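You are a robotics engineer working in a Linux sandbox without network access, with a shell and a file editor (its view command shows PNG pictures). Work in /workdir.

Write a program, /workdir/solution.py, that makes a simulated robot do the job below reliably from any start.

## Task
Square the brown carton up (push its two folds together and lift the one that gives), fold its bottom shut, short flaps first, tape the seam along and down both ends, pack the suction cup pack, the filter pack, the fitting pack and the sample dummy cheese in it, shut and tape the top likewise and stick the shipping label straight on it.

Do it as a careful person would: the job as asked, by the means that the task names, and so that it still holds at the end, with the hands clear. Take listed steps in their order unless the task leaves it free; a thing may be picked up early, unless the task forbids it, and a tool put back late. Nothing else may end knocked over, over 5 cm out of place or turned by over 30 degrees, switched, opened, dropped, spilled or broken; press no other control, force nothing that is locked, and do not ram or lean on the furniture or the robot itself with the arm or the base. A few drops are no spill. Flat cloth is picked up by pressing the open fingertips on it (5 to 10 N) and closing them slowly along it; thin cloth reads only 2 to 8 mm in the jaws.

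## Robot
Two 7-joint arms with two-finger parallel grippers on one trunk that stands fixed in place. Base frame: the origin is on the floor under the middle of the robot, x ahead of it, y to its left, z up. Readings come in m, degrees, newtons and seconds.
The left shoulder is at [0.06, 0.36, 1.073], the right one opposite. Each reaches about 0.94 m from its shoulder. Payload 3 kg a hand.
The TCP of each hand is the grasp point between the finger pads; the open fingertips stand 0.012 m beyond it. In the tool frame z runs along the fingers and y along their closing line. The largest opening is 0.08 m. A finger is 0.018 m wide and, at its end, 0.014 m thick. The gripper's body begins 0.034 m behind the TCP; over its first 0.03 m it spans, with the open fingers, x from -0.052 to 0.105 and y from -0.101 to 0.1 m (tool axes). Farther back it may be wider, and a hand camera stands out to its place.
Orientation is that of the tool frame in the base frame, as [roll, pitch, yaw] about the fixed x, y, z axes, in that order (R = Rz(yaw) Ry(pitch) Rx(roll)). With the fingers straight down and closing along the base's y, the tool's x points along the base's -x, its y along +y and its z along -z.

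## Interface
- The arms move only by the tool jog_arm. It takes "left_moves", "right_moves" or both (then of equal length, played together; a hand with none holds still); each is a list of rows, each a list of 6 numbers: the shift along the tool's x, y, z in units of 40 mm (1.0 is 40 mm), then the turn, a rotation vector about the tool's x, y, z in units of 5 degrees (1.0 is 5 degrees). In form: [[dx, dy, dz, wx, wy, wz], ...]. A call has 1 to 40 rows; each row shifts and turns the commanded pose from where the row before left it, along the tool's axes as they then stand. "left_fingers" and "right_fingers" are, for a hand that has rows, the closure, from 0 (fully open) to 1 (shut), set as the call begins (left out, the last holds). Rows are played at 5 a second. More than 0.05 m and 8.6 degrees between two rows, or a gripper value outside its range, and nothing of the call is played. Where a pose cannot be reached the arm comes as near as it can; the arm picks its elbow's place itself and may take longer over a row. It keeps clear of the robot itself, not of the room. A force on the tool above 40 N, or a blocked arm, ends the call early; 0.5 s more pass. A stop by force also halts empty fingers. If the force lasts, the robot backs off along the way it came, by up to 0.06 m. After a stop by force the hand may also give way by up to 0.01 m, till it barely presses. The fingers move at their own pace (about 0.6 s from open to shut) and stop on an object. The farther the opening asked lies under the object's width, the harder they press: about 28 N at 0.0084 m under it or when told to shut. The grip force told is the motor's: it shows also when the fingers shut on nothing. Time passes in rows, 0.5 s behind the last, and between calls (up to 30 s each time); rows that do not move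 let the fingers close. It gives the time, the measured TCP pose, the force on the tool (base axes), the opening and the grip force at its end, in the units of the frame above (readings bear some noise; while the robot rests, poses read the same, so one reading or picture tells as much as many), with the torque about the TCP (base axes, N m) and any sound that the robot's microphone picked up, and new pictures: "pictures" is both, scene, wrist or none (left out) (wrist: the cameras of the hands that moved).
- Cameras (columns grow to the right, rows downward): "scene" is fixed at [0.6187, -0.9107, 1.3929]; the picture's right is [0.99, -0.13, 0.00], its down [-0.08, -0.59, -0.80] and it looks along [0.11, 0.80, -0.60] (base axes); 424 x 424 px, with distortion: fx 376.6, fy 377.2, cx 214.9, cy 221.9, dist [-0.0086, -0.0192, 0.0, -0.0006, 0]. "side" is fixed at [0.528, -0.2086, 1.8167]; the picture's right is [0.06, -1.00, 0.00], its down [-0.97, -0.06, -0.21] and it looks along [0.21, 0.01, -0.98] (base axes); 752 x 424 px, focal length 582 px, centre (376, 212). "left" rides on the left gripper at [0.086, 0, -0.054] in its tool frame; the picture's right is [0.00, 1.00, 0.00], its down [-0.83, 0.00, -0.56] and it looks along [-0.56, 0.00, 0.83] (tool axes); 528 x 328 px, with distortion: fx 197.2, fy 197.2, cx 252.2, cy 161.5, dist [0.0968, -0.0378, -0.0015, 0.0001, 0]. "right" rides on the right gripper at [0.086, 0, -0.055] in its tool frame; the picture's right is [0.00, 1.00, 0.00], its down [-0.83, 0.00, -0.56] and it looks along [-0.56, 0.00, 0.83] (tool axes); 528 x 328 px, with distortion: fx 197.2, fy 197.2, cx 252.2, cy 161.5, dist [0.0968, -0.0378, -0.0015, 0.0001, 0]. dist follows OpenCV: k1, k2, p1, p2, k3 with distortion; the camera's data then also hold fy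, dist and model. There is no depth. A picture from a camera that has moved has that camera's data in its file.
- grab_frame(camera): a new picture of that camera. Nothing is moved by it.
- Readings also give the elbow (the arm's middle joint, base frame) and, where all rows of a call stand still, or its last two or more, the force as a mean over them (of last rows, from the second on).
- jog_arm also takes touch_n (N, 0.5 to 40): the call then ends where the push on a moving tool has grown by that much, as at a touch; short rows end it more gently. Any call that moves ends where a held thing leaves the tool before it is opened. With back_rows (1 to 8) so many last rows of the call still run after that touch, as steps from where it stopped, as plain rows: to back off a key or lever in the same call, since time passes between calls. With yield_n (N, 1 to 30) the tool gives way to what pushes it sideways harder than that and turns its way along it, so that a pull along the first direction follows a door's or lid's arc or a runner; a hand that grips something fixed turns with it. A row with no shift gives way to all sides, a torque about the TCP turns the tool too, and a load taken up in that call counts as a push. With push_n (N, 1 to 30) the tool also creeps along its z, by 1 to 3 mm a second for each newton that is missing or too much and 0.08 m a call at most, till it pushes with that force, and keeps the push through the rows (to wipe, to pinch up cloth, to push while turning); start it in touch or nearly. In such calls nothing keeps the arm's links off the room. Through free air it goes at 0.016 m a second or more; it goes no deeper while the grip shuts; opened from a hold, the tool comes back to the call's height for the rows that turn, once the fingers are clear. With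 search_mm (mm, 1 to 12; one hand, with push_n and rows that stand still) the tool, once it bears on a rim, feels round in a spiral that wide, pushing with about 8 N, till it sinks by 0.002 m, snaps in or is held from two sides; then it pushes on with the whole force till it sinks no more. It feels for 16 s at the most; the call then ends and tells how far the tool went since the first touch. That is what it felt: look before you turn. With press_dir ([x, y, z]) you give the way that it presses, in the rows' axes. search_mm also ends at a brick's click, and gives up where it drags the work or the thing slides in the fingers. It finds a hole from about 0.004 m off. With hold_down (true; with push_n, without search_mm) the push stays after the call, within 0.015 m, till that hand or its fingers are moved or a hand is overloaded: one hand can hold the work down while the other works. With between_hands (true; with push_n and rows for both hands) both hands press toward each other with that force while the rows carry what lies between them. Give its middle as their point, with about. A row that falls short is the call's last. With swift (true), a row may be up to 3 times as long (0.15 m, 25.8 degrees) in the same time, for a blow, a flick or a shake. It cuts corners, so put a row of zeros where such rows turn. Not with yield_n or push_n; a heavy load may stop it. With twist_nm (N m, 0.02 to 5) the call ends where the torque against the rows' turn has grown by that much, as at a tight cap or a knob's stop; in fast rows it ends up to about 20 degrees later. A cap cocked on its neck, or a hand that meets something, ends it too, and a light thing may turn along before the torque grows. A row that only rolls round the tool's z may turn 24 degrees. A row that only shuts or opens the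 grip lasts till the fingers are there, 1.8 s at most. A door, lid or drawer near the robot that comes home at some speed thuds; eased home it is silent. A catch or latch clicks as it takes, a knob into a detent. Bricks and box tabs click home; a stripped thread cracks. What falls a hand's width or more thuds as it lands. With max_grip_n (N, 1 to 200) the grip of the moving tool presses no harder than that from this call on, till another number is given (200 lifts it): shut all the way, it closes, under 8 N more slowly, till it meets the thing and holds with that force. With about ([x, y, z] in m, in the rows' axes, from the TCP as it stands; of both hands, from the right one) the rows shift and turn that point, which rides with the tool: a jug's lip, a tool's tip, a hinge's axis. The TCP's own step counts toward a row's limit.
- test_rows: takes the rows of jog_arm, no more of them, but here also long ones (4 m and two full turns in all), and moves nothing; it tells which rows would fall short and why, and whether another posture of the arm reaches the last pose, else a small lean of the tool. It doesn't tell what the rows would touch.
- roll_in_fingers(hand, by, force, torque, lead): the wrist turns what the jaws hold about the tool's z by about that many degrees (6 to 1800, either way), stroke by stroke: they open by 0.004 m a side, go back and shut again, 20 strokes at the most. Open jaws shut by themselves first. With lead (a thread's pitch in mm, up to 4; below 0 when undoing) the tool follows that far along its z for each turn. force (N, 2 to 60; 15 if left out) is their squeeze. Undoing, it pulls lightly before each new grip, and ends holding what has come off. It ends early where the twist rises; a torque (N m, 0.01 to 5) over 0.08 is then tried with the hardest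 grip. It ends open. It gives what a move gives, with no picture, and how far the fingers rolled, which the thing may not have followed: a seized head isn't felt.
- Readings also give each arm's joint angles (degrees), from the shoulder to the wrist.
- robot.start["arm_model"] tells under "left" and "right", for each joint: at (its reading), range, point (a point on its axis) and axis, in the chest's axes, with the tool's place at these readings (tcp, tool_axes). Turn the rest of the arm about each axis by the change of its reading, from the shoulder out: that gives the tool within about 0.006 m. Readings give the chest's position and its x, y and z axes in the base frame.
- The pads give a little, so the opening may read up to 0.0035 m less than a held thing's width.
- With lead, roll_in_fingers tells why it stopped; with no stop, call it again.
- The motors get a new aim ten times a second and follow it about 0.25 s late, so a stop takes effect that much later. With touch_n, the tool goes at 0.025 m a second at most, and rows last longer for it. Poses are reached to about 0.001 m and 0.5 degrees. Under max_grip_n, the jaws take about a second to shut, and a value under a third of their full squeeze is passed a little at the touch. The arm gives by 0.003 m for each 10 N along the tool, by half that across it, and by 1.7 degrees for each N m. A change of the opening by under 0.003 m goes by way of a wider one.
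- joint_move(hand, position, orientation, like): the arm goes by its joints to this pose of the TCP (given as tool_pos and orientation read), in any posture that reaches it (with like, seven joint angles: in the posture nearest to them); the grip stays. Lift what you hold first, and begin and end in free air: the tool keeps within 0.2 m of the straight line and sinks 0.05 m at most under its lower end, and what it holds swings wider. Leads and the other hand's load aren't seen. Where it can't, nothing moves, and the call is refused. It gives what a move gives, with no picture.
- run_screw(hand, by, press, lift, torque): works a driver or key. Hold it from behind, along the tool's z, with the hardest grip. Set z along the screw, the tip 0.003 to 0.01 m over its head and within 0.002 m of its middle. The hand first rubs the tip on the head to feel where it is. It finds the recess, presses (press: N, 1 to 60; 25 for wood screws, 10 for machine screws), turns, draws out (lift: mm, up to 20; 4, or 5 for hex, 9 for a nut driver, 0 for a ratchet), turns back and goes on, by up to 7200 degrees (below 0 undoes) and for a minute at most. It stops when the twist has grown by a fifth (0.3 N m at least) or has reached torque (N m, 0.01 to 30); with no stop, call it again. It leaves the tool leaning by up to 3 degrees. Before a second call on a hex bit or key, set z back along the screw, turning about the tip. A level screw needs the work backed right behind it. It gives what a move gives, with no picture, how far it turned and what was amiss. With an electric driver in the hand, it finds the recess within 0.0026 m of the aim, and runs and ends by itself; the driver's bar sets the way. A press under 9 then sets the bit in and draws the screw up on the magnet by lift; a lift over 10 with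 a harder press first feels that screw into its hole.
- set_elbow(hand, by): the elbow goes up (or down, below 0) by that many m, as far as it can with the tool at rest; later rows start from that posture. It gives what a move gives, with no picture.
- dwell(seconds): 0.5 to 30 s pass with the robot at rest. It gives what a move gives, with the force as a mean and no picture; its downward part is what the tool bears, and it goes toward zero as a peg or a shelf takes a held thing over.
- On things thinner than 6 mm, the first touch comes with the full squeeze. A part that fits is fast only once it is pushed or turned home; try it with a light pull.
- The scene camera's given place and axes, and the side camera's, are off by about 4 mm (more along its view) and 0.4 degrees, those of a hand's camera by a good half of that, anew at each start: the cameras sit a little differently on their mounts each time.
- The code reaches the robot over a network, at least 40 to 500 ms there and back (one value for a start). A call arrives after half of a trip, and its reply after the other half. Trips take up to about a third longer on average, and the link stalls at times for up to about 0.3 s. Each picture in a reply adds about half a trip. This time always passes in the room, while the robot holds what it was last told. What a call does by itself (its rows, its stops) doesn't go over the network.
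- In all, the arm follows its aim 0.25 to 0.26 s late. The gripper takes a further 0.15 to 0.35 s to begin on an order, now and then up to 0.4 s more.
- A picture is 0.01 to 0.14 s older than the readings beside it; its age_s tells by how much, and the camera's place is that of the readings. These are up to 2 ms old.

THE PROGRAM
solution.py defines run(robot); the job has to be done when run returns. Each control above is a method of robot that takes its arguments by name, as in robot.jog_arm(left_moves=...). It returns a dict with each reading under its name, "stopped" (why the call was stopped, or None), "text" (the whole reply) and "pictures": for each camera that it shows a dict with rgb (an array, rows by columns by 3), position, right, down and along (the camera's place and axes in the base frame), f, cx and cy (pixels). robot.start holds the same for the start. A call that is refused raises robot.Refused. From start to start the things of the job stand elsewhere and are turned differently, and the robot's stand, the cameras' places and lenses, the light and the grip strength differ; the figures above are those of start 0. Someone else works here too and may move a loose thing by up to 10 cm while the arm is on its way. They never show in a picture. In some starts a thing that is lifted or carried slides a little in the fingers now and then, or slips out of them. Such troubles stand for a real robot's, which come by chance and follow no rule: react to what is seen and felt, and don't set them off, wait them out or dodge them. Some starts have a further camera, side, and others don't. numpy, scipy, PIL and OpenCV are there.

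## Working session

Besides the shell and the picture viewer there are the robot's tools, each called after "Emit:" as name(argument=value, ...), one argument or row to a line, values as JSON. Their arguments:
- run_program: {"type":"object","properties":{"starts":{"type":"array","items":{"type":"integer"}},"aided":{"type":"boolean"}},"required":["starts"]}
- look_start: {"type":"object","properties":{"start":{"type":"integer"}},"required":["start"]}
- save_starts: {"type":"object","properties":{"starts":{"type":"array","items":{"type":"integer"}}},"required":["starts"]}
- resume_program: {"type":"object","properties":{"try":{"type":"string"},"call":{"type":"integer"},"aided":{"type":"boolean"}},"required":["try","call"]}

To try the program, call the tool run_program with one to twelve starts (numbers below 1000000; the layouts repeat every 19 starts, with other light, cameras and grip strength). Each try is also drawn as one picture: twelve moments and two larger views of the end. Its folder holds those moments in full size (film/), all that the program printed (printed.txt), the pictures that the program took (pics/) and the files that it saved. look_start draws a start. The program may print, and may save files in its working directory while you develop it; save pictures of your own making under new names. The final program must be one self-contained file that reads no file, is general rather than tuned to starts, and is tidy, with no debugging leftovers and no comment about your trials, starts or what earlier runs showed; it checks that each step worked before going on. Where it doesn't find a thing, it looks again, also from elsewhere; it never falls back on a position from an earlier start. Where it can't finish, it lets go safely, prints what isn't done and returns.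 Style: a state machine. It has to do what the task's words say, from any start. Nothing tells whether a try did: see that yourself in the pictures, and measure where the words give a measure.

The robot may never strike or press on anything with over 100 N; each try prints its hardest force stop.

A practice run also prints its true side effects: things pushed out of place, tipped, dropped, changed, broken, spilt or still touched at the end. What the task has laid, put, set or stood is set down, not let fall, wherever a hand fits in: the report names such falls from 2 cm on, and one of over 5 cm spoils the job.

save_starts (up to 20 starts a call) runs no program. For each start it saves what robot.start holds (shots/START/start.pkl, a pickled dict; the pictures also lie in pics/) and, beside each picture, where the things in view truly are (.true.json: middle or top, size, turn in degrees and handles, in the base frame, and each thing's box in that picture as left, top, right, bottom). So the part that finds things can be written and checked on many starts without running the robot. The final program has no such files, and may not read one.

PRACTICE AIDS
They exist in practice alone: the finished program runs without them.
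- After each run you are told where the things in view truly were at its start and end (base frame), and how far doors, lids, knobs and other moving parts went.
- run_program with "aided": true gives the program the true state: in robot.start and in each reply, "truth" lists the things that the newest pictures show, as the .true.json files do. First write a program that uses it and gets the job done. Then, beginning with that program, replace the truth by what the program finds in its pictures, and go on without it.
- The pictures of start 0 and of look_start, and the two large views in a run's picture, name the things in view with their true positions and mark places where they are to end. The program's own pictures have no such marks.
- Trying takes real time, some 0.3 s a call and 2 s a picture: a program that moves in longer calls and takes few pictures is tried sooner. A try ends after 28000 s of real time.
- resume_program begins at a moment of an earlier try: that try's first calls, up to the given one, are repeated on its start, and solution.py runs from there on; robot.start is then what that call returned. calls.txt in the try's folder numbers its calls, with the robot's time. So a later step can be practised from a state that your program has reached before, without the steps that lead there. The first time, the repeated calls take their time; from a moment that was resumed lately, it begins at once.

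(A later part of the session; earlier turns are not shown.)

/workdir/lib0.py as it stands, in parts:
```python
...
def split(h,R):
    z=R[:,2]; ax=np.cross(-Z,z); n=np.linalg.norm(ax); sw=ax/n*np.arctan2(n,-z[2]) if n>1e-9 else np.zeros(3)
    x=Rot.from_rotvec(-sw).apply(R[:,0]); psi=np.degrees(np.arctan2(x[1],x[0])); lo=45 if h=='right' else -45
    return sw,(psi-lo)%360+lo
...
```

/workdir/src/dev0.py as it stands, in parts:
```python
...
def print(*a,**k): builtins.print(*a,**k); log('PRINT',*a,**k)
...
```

View /workdir/runs/056_start101/film.png

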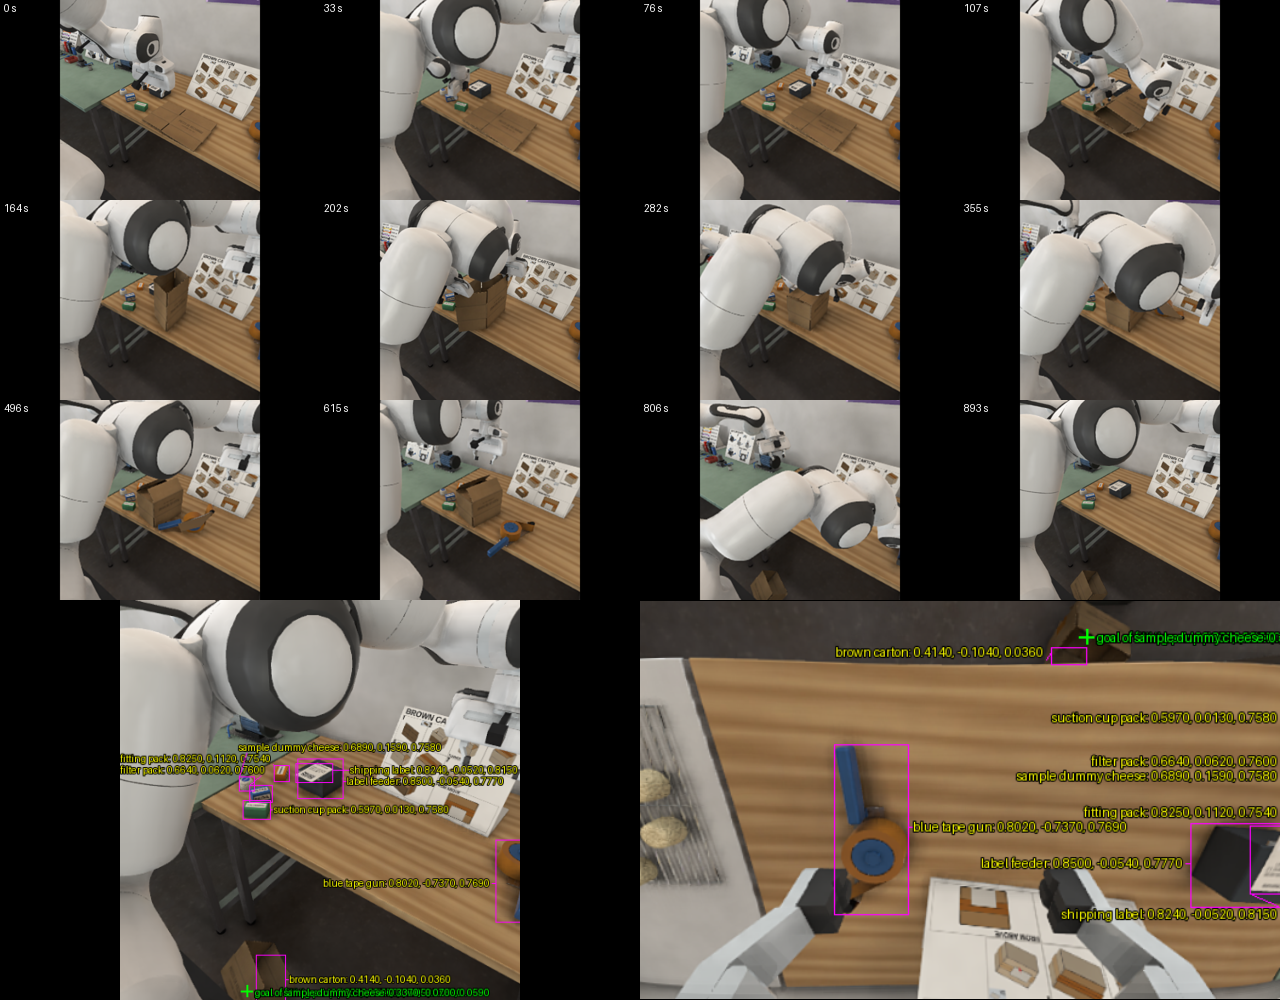

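```bash
cd /workdir && ls runs/056_start99 | head -20; ls runs/056_start99/film runs/056_start99/pics | head -70 | tr '\n' ' '; sed -n '/STATE fold_right_flap call 205/,$p' runs/056_start98/log.txt | cut -c1-220 | head -50; cat src/dev0.py
```

```text
calls.txt
film
film.png
log.txt
pics
printed.txt
shot_004_right.pkl
shot_005_left.pkl
shot_007_right.pkl
shot_013_left.pkl
shot_020_left.pkl
shot_023_right.pkl
shot_030_right.pkl
shot_047_right.pkl
shot_053_scene.pkl
shot_059_right.pkl
shot_071_scene.pkl
shot_089_right.pkl
shot_091_right.pkl
shot_101_right.pkl
runs/056_start99/film: 00_0s.png 01_43s.png 02_69s.png 03_110s.png 04_140s.png 05_177s.png 06_211s.png 07_260s.png 08_310s.png 09_388s.png 10_459s.png 11_559s.png  runs/056_start99/pics: 000_left.json 000_left.png 000_right.json 000_right.png 000_scene.json 000_scene.png 000_side.json 000_side.png 005_right.json 005_right.png 006_left.json 006_left.png 008_right.json 008_right.png 016_left.json 016_left.png 025_left.json 025_left.png 029_right.json 029_right.png 038_right.json 038_right.png 061_right.json 061_right.png 070_scene.json 070_scene.png 077_right.json 077_right.png 092_scene.json 092_scene.png 113_right.json 113_right.png 115_right.json 115_right.png 127_right.json 127_right.png 129_right.json 129_right.png 131_right.json 131_right.png 134_right.json 134_right.png 139_right.json 139_right.png 141_right.json 141_right.png 144_right.json 144_right.png 146_right.json 146_right.png 148_right.json 148_right.png 150_right.json 150_right.png 156_right.json STATE fold_right_flap call 205 t=578 04:32:15
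# 206 fold_right_flap:1663 t=584 R[0.688 -0.466 0.935] F[-0.3 -0.1 -0.2] w0.0800 g0 q[-69 48 60 104 2 54 -99]
# 207 fold_down:1670 t=587 R[0.710 -0.366 0.971] F[-0.5 -0.7 -0.4] w0.0238 g0 q[-66 51 66 106 9 49 -97]
# 208 fold_down:1671 t=590 R[0.716 -0.327 0.933] F[-3.0 -0.3 12.4] w0.0238 g1 q[-61 54 63 107 8 43 -97]
STATE hold_flaps call 208 t=590 04:32:24
# 209 hold_flaps:1680 t=595 L[0.601 -0.251 1.012] F[0.0 0.0 -0.5] w0.0561 g0 q[64 44 -19 73 -10 43 48]
# 210 hold_flaps:1681 t=598 L[0.597 -0.269 0.935] F[0.7 2.0 4.1] w0.0562 g1 q[65 52 -19 71 -10 38 52]
# 211 hold_flaps:1682 t=601 L[0.597 -0.270 0.934] F[-0.1 3.5 15.7] w0.0562 g1 q[64 52 -19 71 -10 36 52]
PRINT hold_flaps: the long flaps don't go down level
# 212 open_and_rise:1229 t=603 L[0.595 -0.271 0.928] F[-0.6 -0.2 6.9] w0.0763 g0 q[65 52 -19 70 -10 38 52]
# 213 open_and_rise:1231 t=605 L[0.577 -0.267 0.973] F[-0.2 0.4 0.1] w0.0766 g0 q[67 46 -19 76 -11 39 53]
# 214 travel:1246 t=608 L[0.663 0.181 1.079] F[-0.3 0.1 -0.2] w0.0766 g0 q[31 25 -21 82 12 89 10]
STATE hold_flaps call 214 t=608 04:32:47
# 215 hold_flaps:1680 t=613 L[0.601 -0.248 1.013] F[-0.5 -0.6 0.6] w0.0563 g0 q[64 43 -19 73 -10 43 48]
# 216 hold_flaps:1681 t=616 L[0.598 -0.271 0.934] F[0.3 2.0 4.6] w0.0567 g1 q[64 52 -19 70 -10 38 52]
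# 217 hold_flaps:1682 t=619 L[0.598 -0.272 0.932] F[-0.5 3.6 14.9] w0.0562 g0 q[64 52 -19 70 -10 36 52]
# 218 hold_flaps:1687 t=622 R[0.721 -0.289 1.064] F[-0.8 0.1 -0.5] w0.0800 g0 q[-22 30 41 84 -33 81 -55]
# 219 look right ['g', 'hold_flaps']
    truebox [ 0.69   -0.2495  0.9119] yaw -10.0 skew 0.2 | [0.677, -0.325, 0.864] yaw -10.0 tilt 90 bb=88 bw=90 fb=65 ft=1 lb=90 lt=0 lw=90 rb=90 rw=90
    box [ 0.6832 -0.2864  0.9119] yaw -20.5 skew 1.3 score 0.21 shut 0.018
    truebox [ 0.69   -0.2495  0.9119] yaw -10.0 skew 0.2 | [0.677, -0.325, 0.864] yaw -10.0 tilt 90 bb=88 bw=90 fb=65 ft=1 lb=90 lt=0 lw=90 rb=90 rw=90
    box [ 0.6868 -0.2424  0.9119] yaw -10.3 skew 1.3 score 0.38 shut 0.11
PRINT hold_flaps: the shut carton is not to be seen
# 220 open_and_rise:1229 t=626 L[0.597 -0.273 0.927] F[-0.1 -0.7 7.3] w0.0765 g0 q[65 53 -19 69 -10 38 52]
# 221 open_and_rise:1231 t=628 L[0.577 -0.268 0.972] F[-0.3 -1.2 0.9] w0.0764 g0 q[67 46 -19 75 -11 39 52]
# 222 travel:1246 t=629 L[0.577 -0.267 1.020] F[0.6 0.1 -0.1] w0.0764 g0 q[67 42 -19 74 -11 44 51] >>left hand out of reach, approached as far as the arm can: row 2 (row 2: the arm would meet the other arm; short by 0.02
PRINT while letting go: a pose was out of reach
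STATE hold_flaps call 222 t=629 04:33:15
# 223 hold_flaps:1680 t=630 L[0.577 -0.267 1.019] F[-0.2 -0.2 -0.9] w0.0566 g0 q[67 42 -19 74 -11 43 51] >>left hand out of reach, approached as far as the arm can: row 1 (row 1: the arm would meet the other arm; short b
PRINT hold_flaps: a pose was out of reach
# 224 open_and_rise:1229 t=632 L[0.577 -0.267 1.019] F[-0.7 0.0 0.1] w0.0762 g0 q[67 43 -19 74 -11 44 51]
# 225 open_and_rise:1231 t=634 L[0.577 -0.267 1.019] F[0.0 0.4 0.4] w0.0762 g0 q[67 43 -19 74 -11 44 51] >>left hand out of reach, approached as far as the arm can: row 1 (row 1: the arm would meet the other arm; short b
PRINT while letting go: a pose was out of reach
# 226 travel:1246 t=635 L[0.577 -0.267 1.019] F[-0.6 -0.2 -0.7] w0.0762 g0 q[67 43 -19 74 -11 44 51] >>left hand out of reach, approached as far as the arm can: row 1 (row 1: the arm would meet the other arm; short by 0.
PRINT while letting go: a pose was out of reach
STATE hold_flaps call 226 t=635 04:33:19
# 227 hold_flaps:1680 t=636 L[0.577 -0.267 1.019] F[-0.3 -0.5 0.3] w0.0561 g0 q[67 43 -19 74 -11 44 51] >>left hand out of reach, approached as far as the arm can: row 1 (row 1: the arm would meet the other arm; short by
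PRINT hold_flaps: a pose was out of reach
# 228 open_and_rise:1229 t=638 R[0.722 -0.289 1.064] F[0.5 -0.5 0.7] w0.0800 g0 q[-22 30 41 84 -33 81 -55]
# 229 travel:1246 t=641 R[0.664 -0.600 1.082] F[0.5 0.4 0.6] w0.0800 g0 q[-38 30 25 75 -16 92 -13]
# 230 open_and_rise:1229 t=643 L[0.578 -0.266 1.019] F[-0.1 0.2 0.7] w0.0763 g0 q[67 42 -19 74 -11 43 51]
# 231 open_and_rise:1231 t=645 L[0.558 -0.263 1.069] F[0.9 0.0 -0.4] w0.0763 g0 q[69 37 -20 76 -12 48 51]
# 232 travel:1246 t=648 L[0.659 0.180 1.081] F[0.5 0.5 -0.4] w0.0763 g0 q[33 25 -22 83 12 89 10]
PRINT Not done: shut and tape its bottom; pack the suction cup pack; pack the filter pack; pack the fitting pack; pack the sample dummy cheese; shut and tape its top; stick the label on; put the tape gun back
END t=648 calls 232

# ======== dev shim
import builtins, pickle, base64, time as _time, traceback
_LOG=open('log.txt','w')
np.set_printoptions(precision=4, suppress=True, linewidth=200)
def log(*a,**k): builtins.print(*a,**k,file=_LOG,flush=True)
def print(*a,**k): builtins.print(*a,**k); log('PRINT',*a,**k)
TRUTH={}
class Spy:
    def __init__(s,r):
        s.r=r; s.start=r.start; s.Refused=r.Refused; s.n=0; s.fresh={}; s.note(r.start); s.pic=0
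    def note(s,o):
        t=o.get('truth')
        if t:
            s.fresh={x['name']:x for x in (t['things'] if isinstance(t,dict) else t)}; TRUTH.update(s.fresh)
    def __getattr__(s,name):
        f=getattr(s.r,name)
        def call(**k):
            s.n+=1
            try: o=f(**k)
            except s.r.Refused as e:
                log('#',s.n+BASE,name,'REFUSED',e); raise
            s.note(o)
            if name=='grab_frame':
                p=dict(o['pictures'][k['camera']]); p['truth']=s.fresh if o.get('truth') else {}
                p['rgb']=cv2.imencode('.png',np.ascontiguousarray(p['rgb']))[1]
                p['caller']=[f.name for f in traceback.extract_stack()[-6:-1]]
                h=k['camera']
                if h in HANDS and getattr(s,'job',None):
                    p['tool']=tuple(s.job.arms.pose(h)); p['extra']={'box':s.job.box and tuple(s.job.box),'state':s.state}
                    if h in s.job.mount: p['mount']=s.job.mount[h]; p['wood']=s.job.wood[h]
                pickle.dump(p,open('shot_%03d_%s.pkl'%(s.n+BASE,k['camera']),'wb'))
                log('#',s.n+BASE,'look',k['camera'],p['caller'][-3:-1]); return o
            if 'time' not in o: return o
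            hs=[h for h in HANDS if h+'_moves' in k or k.get('hand')==h] or HANDS
            who=[f for f in traceback.extract_stack()[:-1] if f.name not in ('move','go','grip','press','swing_to','call')][-1]
            out=f"# {s.n+BASE} {who.name}:{who.lineno} t={o['time']:.0f}"
            for h in hs:
                out+=' %s[%.3f %.3f %.3f] F[%.1f %.1f %.1f] w%.4f g%.0f q[%s]'%(h[0].upper(),*o[h+'_tool_pos'],*o[h+'_contact_force'],o[h+'_grip_width'],o[h+'_grasp_force'],' '.join('%.0f'%q for q in o[h+'_joint angles']))
            for l in o['text'].split('\n'):
                if l.startswith('heard') or 'out of reach' in l: out+=' >>'+l[:200]
            if o['stopped']: out+=' STOP '+('touch' if 'as was asked' in o['stopped'] else o['stopped'][:150])
            log(out); return o
        return call
BASE=0
def angles(arms,cam='scene'):
    arms.robot.fresh={}; arms.robot.grab_frame(camera=cam); new=arms.robot.fresh; c=new.get('brown carton',{})
    log('    truth',c.get('centre'),c.get('yaw'),c.get('tilt'),*sorted(''.join(w[0] for w in k.split()[2:4])+'='+str(round(v['now'])) for k,v in new.items() if 'now' in v))
```

```bash
cd /workdir && sed -n 209,266p src/p3_find.py; cat src/p4_box.py; sed -n 1,135p src/p5_plan.py
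```

```text
def draw_hub(s):
    hub, roll = s.disc(0.037), s.disc(0.053) - s.disc(0.039)
    return [("blue", 0.55, hub), ("blue", -0.5, roll), ("orange", 0.45, roll)]


def draw_head(s):
    return [("orange", 1.0, s.disc(0.058))]


def draw_handle(s):
    handle = s.box(0.058, 0.012)
    return [("blue", 1.0, handle), ("blue", -0.8, s.box(0.07, 0.03, -0.012) - s.box(0.06, 0.012, -0.002))]


ITEMS = (Pack("suction cup pack", (0.075, 0.046, 0.036), "green", 0.01),
         Pack("filter pack", (0.062, 0.042, 0.040), "blue", 0.011),
         Pack("fitting pack", (0.070, 0.044, 0.028), "orange", 0.015),
         Cheese("sample dummy cheese"))
FLAT_CARTON = Pattern(0.011, 0.21, (-170, -10, 4), 0.98, draw_flat_carton)
LABEL = Pattern(0.075, 0.09, (-80, 80, 8), 0.5, draw_label_on_feeder)
LABEL_END = Pattern(0.008, 0.065, (-32, 32, 4), 0.33, draw_label_end)
STUCK_LABEL = Pattern(0.003, 0.085, (-90, 84, 6), 0.35, draw_label)
HUB = Pattern(0.056, 0.055, (0, 0, 1), 0.45, draw_hub)
HEAD = Pattern(0.045, 0.06, (0, 0, 1), 0.12, draw_head)
HANDLE = Pattern(0.04, 0.09, (-60, 60, 6), 0.4, draw_handle)


def find_gun(shots, centre, half):
    """The tape gun: the middle of its handle and the heading from there to its head."""
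    hub = HUB.find(shots, centre, half)
    handle = hub and HANDLE.find(shots, hub.p - 0.11 * X, (0.06, 0.11))
    if not handle or abs(norm(hub.p - handle.p) - 0.13) > 0.025:
        return None
    gun = Place(hub.p, azimuth(hub.p - handle.p) - 12)
    return Place(gun.at(-0.128, -0.027), gun.yaw, hub.score)


def find_fallen_gun(shots, centre, half):
    """The middle of the gun's handle, heading for its head, and 1 if its hub is up or else -1; or None."""
    handle = HANDLE._replace(height=0.036).find(shots, centre, half, (0, 354, 6))
    heads = [HEAD.find(shots, handle.at(a), (0.035, 0.035)) for a in (0.135, -0.135)] if handle else []
    head = max(filter(None, heads), key=lambda place: place.score, default=None)
    if head is None:
        return None
    gun = Place(handle.p, handle.yaw + 180 * ((head.p - handle.p) @ handle.along < 0))
    hub = HUB.find(shots, gun.at(0.13, 0.027), (0.035, 0.035))
    return (Place(gun.at((hub.p - gun.p) @ gun.along - 0.128), gun.yaw), 1) if hub else (gun, -1)


def find_roller(shot, expected, across):
    """How far to the left of its expected place the taped roller hangs, seen from along the seam; or None."""
    steps = 0.001 * np.arange(-100, 101)
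    grid = expected + steps[None, :, None] * across + steps[60:140, None, None] * Z
    kernel = np.full((32, 76), -1.0, np.float32)
    kernel[10:, 14:-14] = 1
    match = cv2.matchTemplate(shot.sample(shot.map("orange"), grid), kernel / kernel.clip(0).sum(), cv2.TM_CCORR)
    _, score, _, (column, _) = cv2.minMaxLoc(match)
    return steps[column + 38] - 0.0005 if score > 0.45 else None


# ---------------------------------------------------------------- finding the standing carton

class Edge(NamedTuple):
    """A pair of level edges of the carton: along its seam or not, how far off its middle, and above its rim."""
    lengthwise: bool
    offset: float
    height: float

    def points(self, yaw, skew):
        along, across = heading(yaw)[:2], heading(yaw + 90 + skew)[:2]
        run, aside = (0.098 * along, across) if self.lengthwise else (0.068 * across, along)
        return np.vstack([np.linspace(-1, 1, 15)[:, None] * run + side * self.offset * aside for side in (1, -1)])

    def contrast(self, shot, grid, yaw, skew):
        """How much each point of a level grid, raised to this edge's height, looks like such an edge."""
        view = cv2.GaussianBlur(np.log(shot.sample(shot.colour, grid + self.height * Z) + 8), (0, 0), 0.9)
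        normal = heading(yaw + 90 if self.lengthwise else yaw + skew)
        slope = sum(cv2.Sobel(view, cv2.CV_32F, *order) * float(part) for order, part in zip(((1, 0), (0, 1)), normal))
        slope = np.sqrt(np.mean(slope ** 2, axis=2)) / 8
        seen = cv2.erode(shot.sample(shot.seen, grid + self.height * Z), np.ones((7, 7), np.uint8))
        return slope / (slope + 0.03) * seen


# What shows of the carton from above, by the state of the flaps that are uppermost.
RIM_EDGES = (Edge(True, 0.0775, 0.001), Edge(False, 0.107, 0.0))
OUTLINES = {"up": (Edge(True, 0.0765, 0.076), Edge(False, 0.1065, 0.072)),
            "spread": (Edge(True, 0.075, 0.0), Edge(False, 0.1065, 0.072)),
            "folding": RIM_EDGES, "ajar": RIM_EDGES, "shut": (*RIM_EDGES, Edge(True, 0.0, 0.002)), "taped": RIM_EDGES}


def find_box(shot, box, skew, flaps, reach):
    """The carton within reach of where it was, and by how much it is out of square; the place holds the score."""
    edges, half = OUTLINES[flaps], round(0.17 + reach, 3)
    grid = level_grid(box.p, (half, half), 0.001)
    maps = [edge.contrast(shot, grid, box.yaw, skew) for edge in edges]
    best = 0.0, np.zeros(2), box.yaw, skew
    for span, step, turns, turn, blur in ((reach, 0.004, 3 + int(40 * reach), 2.5, 3.0), (0.005, 0.001, 3, 0.8, 1.8),
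                                          (0.0012, 0.0004, 3, 0.25, 1.5)):
        blurred = [cv2.GaussianBlur(image, (0, 0), blur) for image in maps]
        shifts = level_grid((*best[1], 0), (span, span), step).reshape(-1, 3)[:, :2]
        doubt = 0.08 * np.linalg.norm(shifts, axis=1) / reach
        steps, found = turn * np.arange(-turns, turns + 1), []
        for yaw in best[2] + steps:
            for shear in best[3] + 1.6 * steps if flaps == "up" else [skew]:
                cells = [(1000 * (shifts[:, None] + edge.points(yaw, shear) + half)).astype(np.float32) for edge in edges]
                score = np.mean([cv2.remap(image, cell, None, cv2.INTER_LINEAR).mean(axis=1)
                                 for image, cell in zip(blurred, cells)], axis=0)
                i = np.argmax(score - doubt)
                found.append((score[i] - doubt[i], shifts[i], yaw, shear, score[i]))
        best = max(found, key=lambda option: option[0])
    _, shift, yaw, shear, score = best
    return Place(box.p + (*shift, 0), float(yaw), float(score)), float(shear)


def tape_contrast(shot, box, stations):
    """How much deeper than the card beside it the seam's colour is at each of these places (along, up)."""
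    rgb = shot.sample(shot.colour, [[box.at(a, b, h) for b in np.linspace(-0.05, 0.05, 21)] for a, h in stations]) + 4
    depth = np.log(rgb[..., 0] / rgb[..., 2])
    return depth[:, 8:13].mean(axis=1) - depth[:, [0, 1, 2, -3, -2, -1]].mean(axis=1)

# ---------------------------------------------------------------- planning room for the work

class Solid(NamedTuple):
    """An upright block that stands for something which the hands must keep off."""
    place: Place
    half: tuple
    top: float

    def gap(self, points):
        beside, above = self.place.outside(points, self.half), np.asarray(points)[..., 2] - self.top
        return np.hypot(np.maximum(beside, 0), np.maximum(above, 0)) + np.minimum(np.maximum(beside, above), 0)


def block(place, a, b, top):
    """A solid that spans the ranges a and b in the axes of place."""
    return Solid(Place(place.at(np.mean(a), np.mean(b)), place.yaw), (np.ptp(a) / 2, np.ptp(b) / 2), top)


def footprint(place, a, b, pitch=0.01):
    """Points that cover the ranges a and b in the axes of place."""
    along, across = (np.linspace(*r, int(np.ceil(np.ptp(r) / pitch)) + 1) for r in (a, b))
    return (place.p + along[:, None, None] * place.along + across[None, :, None] * place.across).reshape(-1, 3)


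def hand_points(pose, opening):
    """Points on the fingers, the gripper's body, its camera and the wrist."""
    finger = ((0.0, TIP), (0.014, TIP), (0.016, -0.01), (0.033, -0.034))
    points = [(x, s * (opening / 2 + y), z) for x in (-0.009, 0.009) for s in (1, -1) for y, z in finger]
    points += [(x, y, z) for x in (-0.032, 0.032) for y in np.linspace(-0.101, 0.101, 9) for z in (-0.034, -0.09)]
    points += [(x, y, z) for x in (-0.052, 0.06, 0.085, 0.105) for y in (-0.024, 0.024) for z in (-0.035, -0.07)]
    points += [(0.05 * cos(k), 0.05 * sin(k), z) for k in range(0, 360, 60) for z in (-0.13, -0.19)]
    return pose.p[..., None, :] + np.array(points) @ np.swapaxes(pose.R, -1, -2)


class Grip(NamedTuple):
    """A way to hold an item: pinched at this width or, with no width, pressed on from above to be slid."""
    hand: str
    pose: Pose
    width: float

    @property
    def opening(self):
        return min(self.width + 0.022, OPENING) if self.width else 0.004

    @property
    def closure(self):
        return 1 - self.opening / OPENING

    def moved(self, old, new):
        """The same grip on the item when it lies at new instead of old."""
        return self._replace(pose=self.pose.turned(rot(Z, wrap(new.yaw - old.yaw, 180)), old.p).shifted(new.p - old.p))


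class Site:
    """What is known of the table: its outline, what stands on it and where there is room."""

    MIDDLE, HALF, PITCH = (0.8, -0.25), (0.4, 0.8), 0.005
    SHEET = ((-0.18, 0.18), (-0.124, 0.124))

    def __init__(self, arms, table, shots, items, carton, gun, label):
        self.arms, self.table = arms, table
        self.items, self.carton, self.gun, self.label = items, carton, gun, label
        self.grid = level_grid((*self.MIDDLE, table), self.HALF, self.PITCH)
        wood = (np.max([s.sample(s.map("wood"), self.grid) for s in shots], axis=0) > 0.4).astype(np.uint8)
        wood = cv2.morphologyEx(wood, cv2.MORPH_OPEN, np.ones((3, 3), np.uint8))
        _, labels, stats, _ = cv2.connectedComponentsWithStats(wood)
        top = np.zeros_like(wood)
        outline = cv2.convexHull(cv2.findNonZero((labels == 1 + stats[1:, cv2.CC_STAT_AREA].argmax()).astype(np.uint8)))
        cv2.fillConvexPoly(top, outline, 1)
        self.inset = self._distance(top)
        middle = np.abs(self.grid[:, 0, 1] + 0.2) < 0.15
        self.edge = float(np.median(self.grid[0, top[middle].argmax(axis=1), 0]))
        strange = (wood == 0) & (self.grid[..., 0] > self.edge + 0.25)
        for solid in self.fixed() + self.loose():
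            strange &= solid.place.outside(self.grid, solid.half) > 0.035
        strange = cv2.morphologyEx(strange.astype(np.uint8), cv2.MORPH_OPEN, np.ones((7, 7), np.uint8))
        self.from_strange = self._distance(1 - strange) - self._distance(strange)

    def _distance(self, mask):
        return self.PITCH * cv2.distanceTransform(mask.astype(np.uint8), cv2.DIST_L2, 5)

    def _lookup(self, image, points):
        cell = np.round((np.asarray(points)[..., :2] - self.grid[0, 0, :2]) / self.PITCH).astype(int)
        return image[np.clip(cell[..., 1], 0, image.shape[0] - 1), np.clip(cell[..., 0], 0, image.shape[1] - 1)]

    def fixed(self):
        """The label feeder and, unless it has fallen somewhere, the tape gun."""
        parts = [(self.label, (-0.036, 0.088), (-0.062, 0.062), 0.077), (self.label, (-0.058, 0), (-0.039, 0.039), 0.077),
                 (self.gun, (-0.062, 0.08), (-0.013, 0.013), 0.045), (self.gun, (0.078, 0.178), (-0.028, 0.082), 0.06),
                 (self.gun, (0.17, 0.25), (-0.048, 0.02), 0.06)]
        return [block(place, a, b, self.table + height) for place, a, b, height in parts if place]

    def loose(self, but=None):
        return [Solid(place, item.half, self.table + item.size[2]) for item, place in self.items.items() if item != but]

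    def supposing(self, items):
        """The same site with just these items on it."""
        other = copy(self)
        other.items = items
        return other

    def shut_in(self, item, box):
        """Whether no hand could pinch this item beside the open carton when its turn comes."""
        left = {other: place for other, place in self.items.items() if ITEMS.index(other) >= ITEMS.index(item)}
        return not self.supposing(left).pinches(item, self.open_box(box))

    def open_box(self, box):
        """The upright carton with its long flaps spread."""
        return [block(box, (-0.11, 0.11), (-0.146, 0.146), self.table + 0.145),
                block(box, (-0.11, 0.11), (-0.08, 0.08), self.table + 0.175)]

    def sheet(self):
        return [block(self.carton, *self.SHEET, self.table + 0.013)]

    def gap(self, points, solids):
        """How far these points are from the solids and from whatever else stands at the back of the table."""
        points = np.asarray(points)
        strange = self._lookup(self.from_strange, points) + 0.4 * np.maximum(points[..., 2] - self.table - 0.03, 0)
        return np.min([strange] + [solid.gap(points) for solid in solids], axis=0)

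    def crowding(self, points, margin):
        return float(np.sum(np.maximum(margin - self.gap(points, self.fixed()), 0) ** 2)) * 1e4

    def room(self, hand, poses, opening, solids):
        """The hand's clearance in each of these poses; below 0 also where the arm can't reach it from above."""
        reached = np.minimum(self.arms.slack(hand, poses), self.arms.slack(hand, poses.up(0.09))) > 0
        reached &= self.arms.roll_margin(hand, poses) > 14
        points = hand_points(Pose(poses.p[reached], poses.R[reached]), opening)
        gaps = np.minimum(self.gap(points, self.fixed() + solids), 4 * (points[..., 2] - self.table - 0.002))
        room = np.full(len(reached), -1.0)
        room[reached] = gaps.min(axis=-1, initial=1.0) - 0.005
        return room

    def work_spot(self):
```

```bash
cd /workdir && rm -f v/a.png && python3 - <<'E'
import cv2,glob,numpy as np
rows=[]
for s in (98,99,100):
    P=sorted(glob.glob(f'runs/056_start{s}/pics/*_right.png'))
    F=sorted(glob.glob(f'runs/056_start{s}/film/*.png'))
    print(s,[p.split('/')[-1][:3] for p in P])
    sel={98:[-2,-1,-9],99:[-3,-2,-1],100:[-3,-2,-1]}[s]
    ims=[cv2.imread(P[i])[::-1,::-1] for i in sel]
    f=cv2.imread(F[-1]); f=cv2.resize(f,(328,328))
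    rows.append(np.hstack(ims+[f]))
cv2.imwrite('v/a.png',np.vstack(rows))
E
```

```text
98 ['000', '005', '008', '034', '048', '069', '078', '093', '102', '123', '138', '172', '174', '186', '188', '190', '192', '197', '200', '202', '212', '214', '216', '225', '227', '230', '243', '245', '247', '262']
99 ['000', '005', '008', '029', '038', '061', '077', '113', '115', '127', '129', '131', '134', '139', '141', '144', '146', '148', '150', '156', '158', '160', '162', '165', '167', '172', '174', '177', '179', '181', '183', '189', '191', '193', '195', '197', '199', '205', '207', '209', '211', '214', '216', '221', '223', '225', '228', '230', '232', '237', '239', '242', '244', '246', '248']
100 ['000', '005', '008', '033', '036', '045', '066', '075', '098', '113', '147', '150', '184', '186', '188', '190', '192', '195', '200', '202', '204', '206', '209', '211', '216', '218', '220', '223', '225', '227', '232', '234', '236', '239', '241', '243', '248', '250', '252', '255', '257', '259', '264', '266', '268', '271', '273', '275']
```

View /workdir/v/a.png

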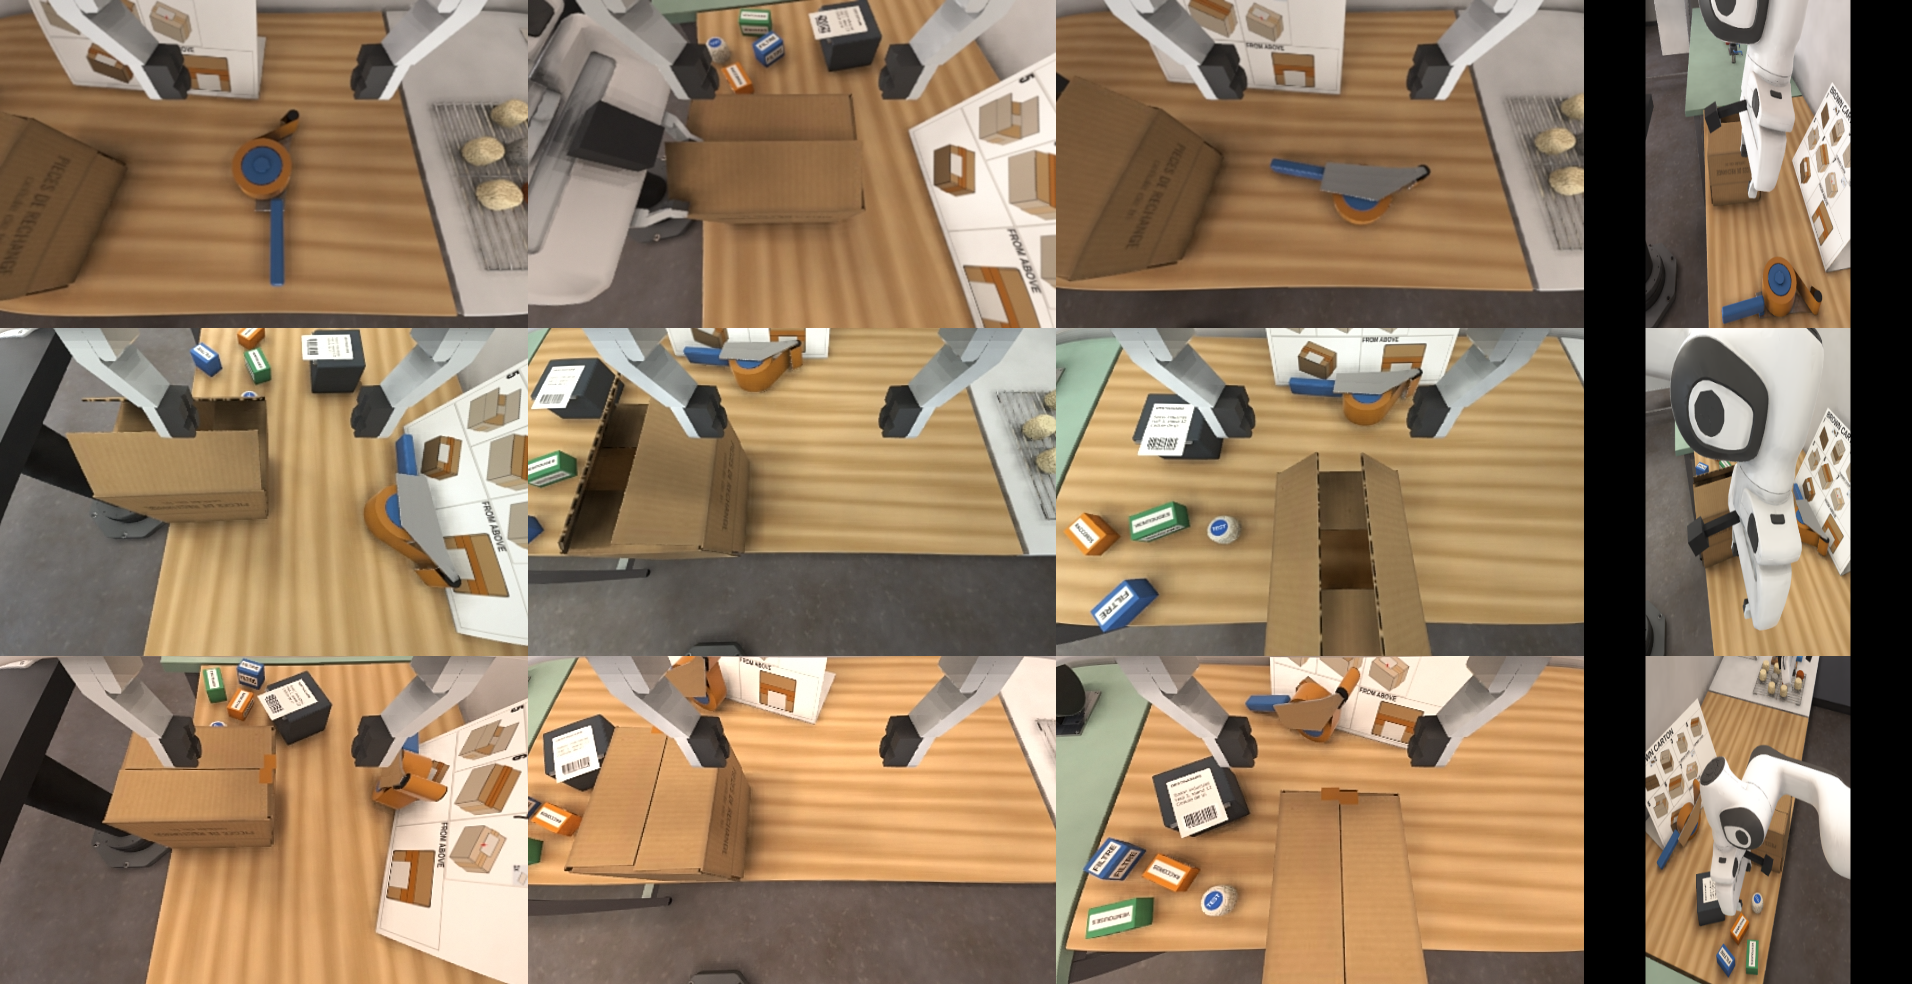

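```bash
cd /workdir && cat src/dev1.py | sed -n 1,113p | cut -c1-200 | head -75; ls runs/056_start96 | grep state | tail -5; grep -n "truebox\|    box" runs/056_start98/log.txt | tail -14 | cut -c1-150
```

```text
# ======== dev harness
import zlib
_orig_find=Pattern.find
def _logged_find(self,shots,centre,half,yaws=None):
    r=_orig_find(self,shots,centre,half,yaws)
    name={id(i.pattern):i.name for i in ITEMS}.get(id(self)) or {id(FLAT_CARTON):'brown carton',id(LABEL):'shipping label',id(STUCK_LABEL):'shipping label',id(LABEL_END):'label end'}.get(id(self))
    if name:
        t=TRUTH.get(name)
        if r is None: log('    find',name,'NONE')
        elif t:
            c=np.array(t['centre'])+(.075*heading(t['yaw']) if name=='brown carton' else 0)
            log('    find %s at %.3f %.3f yaw %.0f score %.2f err %.1f %.1f mm %.1f deg'%(name,*r.p[:2],r.yaw,r.score,*(1e3*(r.p-c)[:2]),wrap(r.yaw-t['yaw'],90)))
        else: log('    find %s at %.3f %.3f yaw %.0f score %.2f'%(name,*r.p[:2],r.yaw,r.score))
    return r
Pattern.find=_logged_find
def _wrap_tumbled(c):
    f=c.find_tumbled
    def g(self,*a):
        r=f(self,*a); t=TRUTH.get(self.name,{}); log('    tumbled',self.name,r and (r[0].p,round(r[0].yaw),round(r[0].score,2),r[1]),'| true',t.get('centre'),t.get('yaw'),t.get('tilt')); return r
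    c.find_tumbled=g
_wrap_tumbled(Pack); _wrap_tumbled(Cheese)
_orig_gun=find_gun
def find_gun(shots,centre,half):
    r=_orig_gun(shots,centre,half); t=TRUTH.get('blue tape gun')
    log('    find gun',r and (r.p,round(r.yaw,1),round(r.score,2)),t and (t.get('handles'),t['yaw'])); return r
_orig_fallen=find_fallen_gun
def find_fallen_gun(*a):
    r=_orig_fallen(*a); t=SPY[0].fresh.get('blue tape gun')
    log('    fallen gun',r and (r[0].p[:2],round(wrap(r[0].yaw)),r[1]),t and (t.get('handles'),t['yaw'],t['tilt'])); return r
_orig_roller=find_roller
def find_roller(*a):
    r=_orig_roller(*a); t=SPY[0].fresh.get('blue tape gun'); log('    roller',r,'tilt',SPY[0].job.gun_tilt,t and t.get('tilt')); return r
def true_box(T,rim):
    f,b=T['brown carton'],T['brown carton back wall']; F,B=np.array(f['centre']),np.array(b['centre'])
    yaw=wrap(f['yaw'],180); d=(B-F)*np.sign(B[1]-F[1]); c=(F+B)/2
    if 'brown carton left wall' in T: skew=(T['brown carton left wall']['now']-90)*(1 if rim>.88 else -1)
    else: skew=azimuth(d)-90-yaw
    return Place(at_height(c,rim),float(yaw+0)),float(skew)
def flapstr(new):
    c=new.get('brown carton',{})
    return ' '.join([str(c.get('centre')),'yaw',str(c.get('yaw')),'tilt',str(c.get('tilt'))]+sorted(''.join(w[0] for w in k.split()[2:4])+'='+str(round(v['now'])) for k,v in new.items() if 'now' in v)
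_real_box=globals().get('find_box')
SPY=[None]
def find_box(shot,box,*a,**k):
    spy=SPY[0]; T=dict(spy.fresh)
    if AIDED_BOX and not('brown carton' in T and 'brown carton back wall' in T):
        spy.grab_frame(camera='scene'); T.update(spy.fresh)
    ok='brown carton' in T and 'brown carton back wall' in T
    t=true_box(T,box.p[2]) if ok else None
    if ok: log('    truebox %s yaw %.1f skew %.1f |'%(t[0].p,t[0].yaw,t[1]),flapstr(T))
    if AIDED_BOX: return t
    r=_real_box(shot,box,*a,**k); log('    box %s yaw %.1f skew %.1f score %.2f'%(r[0].p,r[0].yaw,r[1],r[0].score),*a[1:]); return r
DEBUG_ANGLES=True
_cover=tape_contrast
def tape_contrast(*a):
    r=_cover(*a); log('    tape cover',np.round(r if len(r)>2 else _cover(*a[:2],a[2]+[(a[2][0][0],-.046)]),2)); return r
_place=Job.roller_place
def _logged_place(self):
    r=_place(self); log('    rollerplace %.4f %.4f'%r); return r
Job.roller_place=_logged_place
_wait=Arms.wait
def _logged_wait(self,seconds):
    _wait(self,seconds)
    if TRUTH and DEBUG_ANGLES: angles(self)
Arms.wait=_logged_wait
def enc(x):
    if isinstance(x,Item): return ('#item',ITEMS.index(x))
    if isinstance(x,tuple) and hasattr(x,'_fields'): return ('#nt',type(x).__name__,[enc(v) for v in x])
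    if isinstance(x,Site): return ('#site',{k:enc(v) for k,v in x.__dict__.items() if k not in('arms','grid')})
    if isinstance(x,Counter): return ('#cnt',dict(x))
    if isinstance(x,dict): return ('#dict',[(enc(k),enc(v)) for k,v in x.items()])
    if isinstance(x,list): return [enc(v) for v in x]
    if isinstance(x,np.ndarray) and x.size>1000: return x.astype(np.float16)
    return x
state_303_fetch_gun.pkl
state_305_fetch_gun.pkl
state_307_fetch_gun.pkl
state_309_fetch_gun.pkl
state_311_fetch_gun.pkl
240:    truebox [ 0.6905 -0.252   0.9119] yaw -10.0 skew -0.5 | [0.677, -0.328, 0.864] yaw -10.0 tilt 90 bb=44 bt=1 bw=90 fb=46 ft=2 lb=87 lw=90 rb=87
241:    box [ 0.682  -0.294   0.9119] yaw -10.6 skew 1.3 score 0.43 ajar 0.11
257:    truebox [ 0.6905 -0.252   0.9119] yaw -10.0 skew -0.5 | [0.677, -0.328, 0.864] yaw -10.0 tilt 90 bb=44 bw=90 fb=46 ft=2 lb=87 lw=90 rb=87 rt=0
258:    box [ 0.6834 -0.2846  0.9119] yaw -10.8 skew 1.3 score 0.44 ajar 0.018
259:    truebox [ 0.6905 -0.252   0.9119] yaw -10.0 skew -0.5 | [0.677, -0.328, 0.864] yaw -10.0 tilt 90 bb=44 bw=90 fb=46 ft=2 lb=87 lw=90 rb=87 rt=0
260:    box [ 0.6834 -0.2844  0.9119] yaw -10.8 skew 1.3 score 0.44 ajar 0.11
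280:    truebox [ 0.6905 -0.252   0.9119] yaw -10.0 skew -0.5 | [0.677, -0.328, 0.864] yaw -10.0 tilt 90 bb=44 bw=90 fb=46 ft=2 lb=87 lw=90 rb=87 rt=0
281:    box [ 0.6832 -0.286   0.9119] yaw -10.6 skew 1.3 score 0.44 ajar 0.018
282:    truebox [ 0.6905 -0.252   0.9119] yaw -10.0 skew -0.5 | [0.677, -0.328, 0.864] yaw -10.0 tilt 90 bb=44 bw=90 fb=46 ft=2 lb=87 lw=90 rb=87 rt=0
283:    box [ 0.6832 -0.2864  0.9119] yaw -10.6 skew 1.3 score 0.44 ajar 0.11
308:    truebox [ 0.69   -0.2495  0.9119] yaw -10.0 skew 0.2 | [0.677, -0.325, 0.864] yaw -10.0 tilt 90 bb=88 bw=90 fb=65 ft=1 lb=90 lt=0 lw=90 rb=90 
309:    box [ 0.6832 -0.2864  0.9119] yaw -20.5 skew 1.3 score 0.21 shut 0.018
310:    truebox [ 0.69   -0.2495  0.9119] yaw -10.0 skew 0.2 | [0.677, -0.325, 0.864] yaw -10.0 tilt 90 bb=88 bw=90 fb=65 ft=1 lb=90 lt=0 lw=90 rb=90 
311:    box [ 0.6868 -0.2424  0.9119] yaw -10.3 skew 1.3 score 0.38 shut 0.11
```

```bash
cd /workdir && sed -n 60,268p src/p1_arms.py
```

```text
def wrap(angle, period=360.0):
    return (angle + period / 2) % period - period / 2


def at_height(p, z):
    return np.array([p[0], p[1], z], float)


def frame(z, x_hint):
    """Tool axes with the fingers along z and the camera's side (x) as near to x_hint as can be."""
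    z = unit(z)
    x = unit(x_hint - z * (x_hint @ z))
    return np.column_stack([x, np.cross(z, x), z])


class Pose(NamedTuple):
    """A TCP's place and its tool axes (as columns), or a stack of them."""
    p: np.ndarray
    R: np.ndarray

    def shifted(self, d):
        return Pose(self.p + d, self.R)

    def up(self, h):
        return self.shifted(h * Z)

    def at_height(self, z):
        return Pose(at_height(self.p, z), self.R)

    def turned(self, R, about):
        return Pose(about + R @ (self.p - about), R @ self.R)

    @property
    def tip(self):
        return self.p + TIP * self.R[:, 2]


def stack(poses):
    return Pose(np.array([pose.p for pose in poses]), np.array([pose.R for pose in poses]))


def pointing(tip, way, dip):
    """Fingertips at tip, pointing along the level direction way and dipped, the camera behind or below."""
    z = way * cos(dip) - Z * sin(dip)
    return Pose(tip - TIP * z, frame(z, -way * sin(dip) - Z * cos(dip)))


# ---------------------------------------------------------------- arms

class Arms:
    """Moves the two arms along lists of poses and keeps their newest readings."""

    STRETCH, WRIST_OFFSET, HAND_LENGTH = 0.712, 0.088, 0.21
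    ROLL_RANGE = (-209.0, 119.0)

    def __init__(self, robot):
        self.robot = robot
        self.reply = robot.start
        self.heard = []
        chest = np.array(robot.start["chest position"])
        self.shoulder = {h: chest + np.array([0.06, 0.36 * SIDE[h], 0.0]) for h in HANDS}
        self.aim = {h: self.pose(h) for h in HANDS}

    def pose(self, hand):
        R = Rotation.from_euler("xyz", self.reply[hand + "_orientation"], degrees=True).as_matrix()
        return Pose(np.array(self.reply[hand + "_tool_pos"], float), R)

    def force(self, hand):
        return np.array(self.reply[hand + "_contact_force"], float)

    def width(self, hand):
        return self.reply[hand + "_grip_width"]

    def joints(self, hand):
        return np.array(self.reply[hand + "_joint angles"], float)

    def slack(self, hand, pose):
        """How much farther the arm could stretch in this pose."""
        z = pose.R[..., 2]
        d = pose.p - self.HAND_LENGTH * z - self.shoulder[hand]
        along = np.sum(d * z, axis=-1)
        return self.STRETCH - np.hypot(np.sqrt(np.sum(d * d, axis=-1) - along ** 2) - self.WRIST_OFFSET, along)

    def within_reach(self, hand, pose):
        """The pose, drawn in toward the shoulder if the arm would fall short of it."""
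        while self.slack(hand, pose) < 0.006:
            pose = pose.shifted(0.003 * unit(self.shoulder[hand] + 0.2 * pose.R[:, 2] - pose.p))
        return pose

    def _roll(self, hand, pose):
        """About the angle that the arm's last joint takes."""
        x, z = pose.R[..., 0], pose.R[..., 2]
        spin = azimuth(x + z * x[..., 2:] / (1 - z[..., 2:]))
        middle = np.mean(self.ROLL_RANGE)
        return middle + wrap(SIDE[hand] * (spin - 180 - azimuth(pose.p - self.shoulder[hand])) - middle)

    def roll_margin(self, hand, pose):
        roll = self._roll(hand, pose)
        return np.minimum(roll - self.ROLL_RANGE[0], self.ROLL_RANGE[1] - roll)

    @staticmethod
    def _lean(pose):
        """The rotation vector that takes fingers from straight down to this pose's direction."""
        axis = np.cross(-Z, pose.R[:, 2])
        return unit(axis) * np.arctan2(norm(axis), -pose.R[2, 2]) if norm(axis) > 1e-9 else np.zeros(3)

    def between(self, hand, a, b, f):
        """A pose part of the way from a to b, turning the way round that the wrist allows."""
        p = a.p + (b.p - a.p) * f
        turn = Rotation.from_matrix(a.R.T @ b.R)
        if turn.magnitude() < 0.6:
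            return Pose(p, a.R @ Rotation.from_rotvec(turn.as_rotvec() * f).as_matrix())
        roll = (1 - f) * self._roll(hand, a) + f * self._roll(hand, b)
        spin = SIDE[hand] * roll + 180 + azimuth(p - self.shoulder[hand])
        lean = Rotation.from_rotvec((1 - f) * self._lean(a) + f * self._lean(b)).as_matrix()
        return Pose(p, lean @ frame(-Z, heading(spin)))

    def _rows_needed(self, hand, a, b, step, turn):
        axes = [self.between(hand, a, b, f).R for f in np.linspace(0, 1, 9)]
        angle = 8 * max(np.degrees(Rotation.from_matrix(r.T @ s).magnitude()) for r, s in zip(axes, axes[1:]))
        return max(1, int(np.ceil(max(norm(b.p - a.p) / step, angle / turn) - 0.02)))

    @staticmethod
    def _rows(start, poses):
        rows = []
        for a, b in zip([start] + poses, poses):
            turn = np.degrees(Rotation.from_matrix(a.R.T @ b.R).as_rotvec())
            rows.append([float(v) for v in (*(a.R.T @ (b.p - a.p) / 0.04), *(turn / 5))])
        return rows

    def _take(self, reply):
        self.reply = reply
        for line in reply["text"].splitlines():
            if line.startswith("heard:"):
                self.heard += [sound.strip() for sound in line[6:].split(",")]

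    def move(self, left=None, right=None, step=0.035, turn=7.5, lf=None, rf=None, spare=3, **options):
        """Moves through the given poses, both hands in step. True if a touch that was asked for ended it."""
        ways = {h: [w] if isinstance(w, Pose) else list(w) for h, w in zip(HANDS, (left, right)) if w is not None}
        paths = {h: [self.aim[h]] for h in ways}
        for i in range(max(len(w) for w in ways.values())):
            legs = {h: (paths[h][-1], w[min(i, len(w) - 1)]) for h, w in ways.items()}
            count = max(self._rows_needed(h, *leg, step, turn) for h, leg in legs.items())
            for h, leg in legs.items():
                paths[h] += [self.between(h, *leg, j / count) for j in range(1, count + 1)]
        for hand, closure in zip(HANDS, (lf, rf)):
            if closure is not None:
                options[hand + "_fingers"] = float(closure)
        for first in range(1, len(next(iter(paths.values()))), 40):
            part = {h: path[first:first + 40] for h, path in paths.items()}
            rows = {h + "_moves": self._rows(self.aim[h], poses) for h, poses in part.items()}
            self._take(self.robot.jog_arm(**rows, **options))
            stopped, short = self.reply["stopped"], "out of reach" in self.reply["text"]
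            for h, poses in part.items():
                adrift = stopped or short or "push_n" in options or norm(self.force(h)) < 2
                self.aim[h] = self.pose(h) if adrift else poses[-1]
            if stopped and "touch_n" in options and "as was asked" in stopped:
                return True
            if stopped:
                raise Setback(stopped)
            if short:
                rest = {h: path[first + self._nearly_reached(spare):] for h, path in paths.items()}
                return all(rest.values()) and self.move(**rest, step=step, turn=turn, spare=spare - 1, **options)
        return False

    def _nearly_reached(self, spare):
        """The number of the row that fell short, if it did so by so little that the move can go on."""
        misses = re.findall(r"row (\d+):.*?short by ([\d.]+) m and ([\d.]+) deg", self.reply["text"])
        if not spare or not misses or any(float(shift) > 0.008 or float(turn) > 4 for _, shift, turn in misses):
            raise Setback("a pose was out of reach")
        return max(int(row) for row, _, _ in misses)

    def go(self, hand, way, closure=None, **options):
        return self.move(**{hand: way, hand[0] + "f": closure}, **options)

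    def true_up(self, *hands):
        """Lets the next move start from the measured pose, which takes out what the arm was off by."""
        for hand in hands:
            self.aim[hand] = self.pose(hand)

    def grip(self, hand, closure, **options):
        self.go(hand, [self.aim[hand]] * 4, closure, **options)
        return self.width(hand)

    def press(self, hand, force, rows=8, toward=-Z, to=None, **options):
        """Presses with this force, standing still or moving on to the given poses."""
        way = [float(v) for v in self.aim[hand].R.T @ toward]
        self.go(hand, to or [self.aim[hand]] * rows, push_n=force, press_dir=way, **options)

    def wound(self, hand):
        q = self.joints(hand)
        return q[1] < 0 or abs(q[0]) > 55 or abs(q[2]) > 40 or abs(q[4]) > 100

    def swing_to(self, hand, pose):
        """Goes to a pose by the joints, into the posture with the elbow up and nothing wound."""
        first = -SIDE[hand] * azimuth(pose.p - self.shoulder[hand])
        like = [float(first), 25.0, 0.0, 95.0, 0.0, 55.0, float(self._roll(hand, pose))]
        orientation = Rotation.from_matrix(pose.R).as_euler("xyz", degrees=True)
        self._take(self.robot.joint_move(hand=hand, position=[float(v) for v in pose.p],
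                                         orientation=[float(v) for v in orientation], like=like))
        self.aim[hand] = self.pose(hand)
        if self.reply["stopped"]:
            raise Setback(self.reply["stopped"])

    def wait(self, seconds):
        self._take(self.robot.dwell(seconds=seconds))
```

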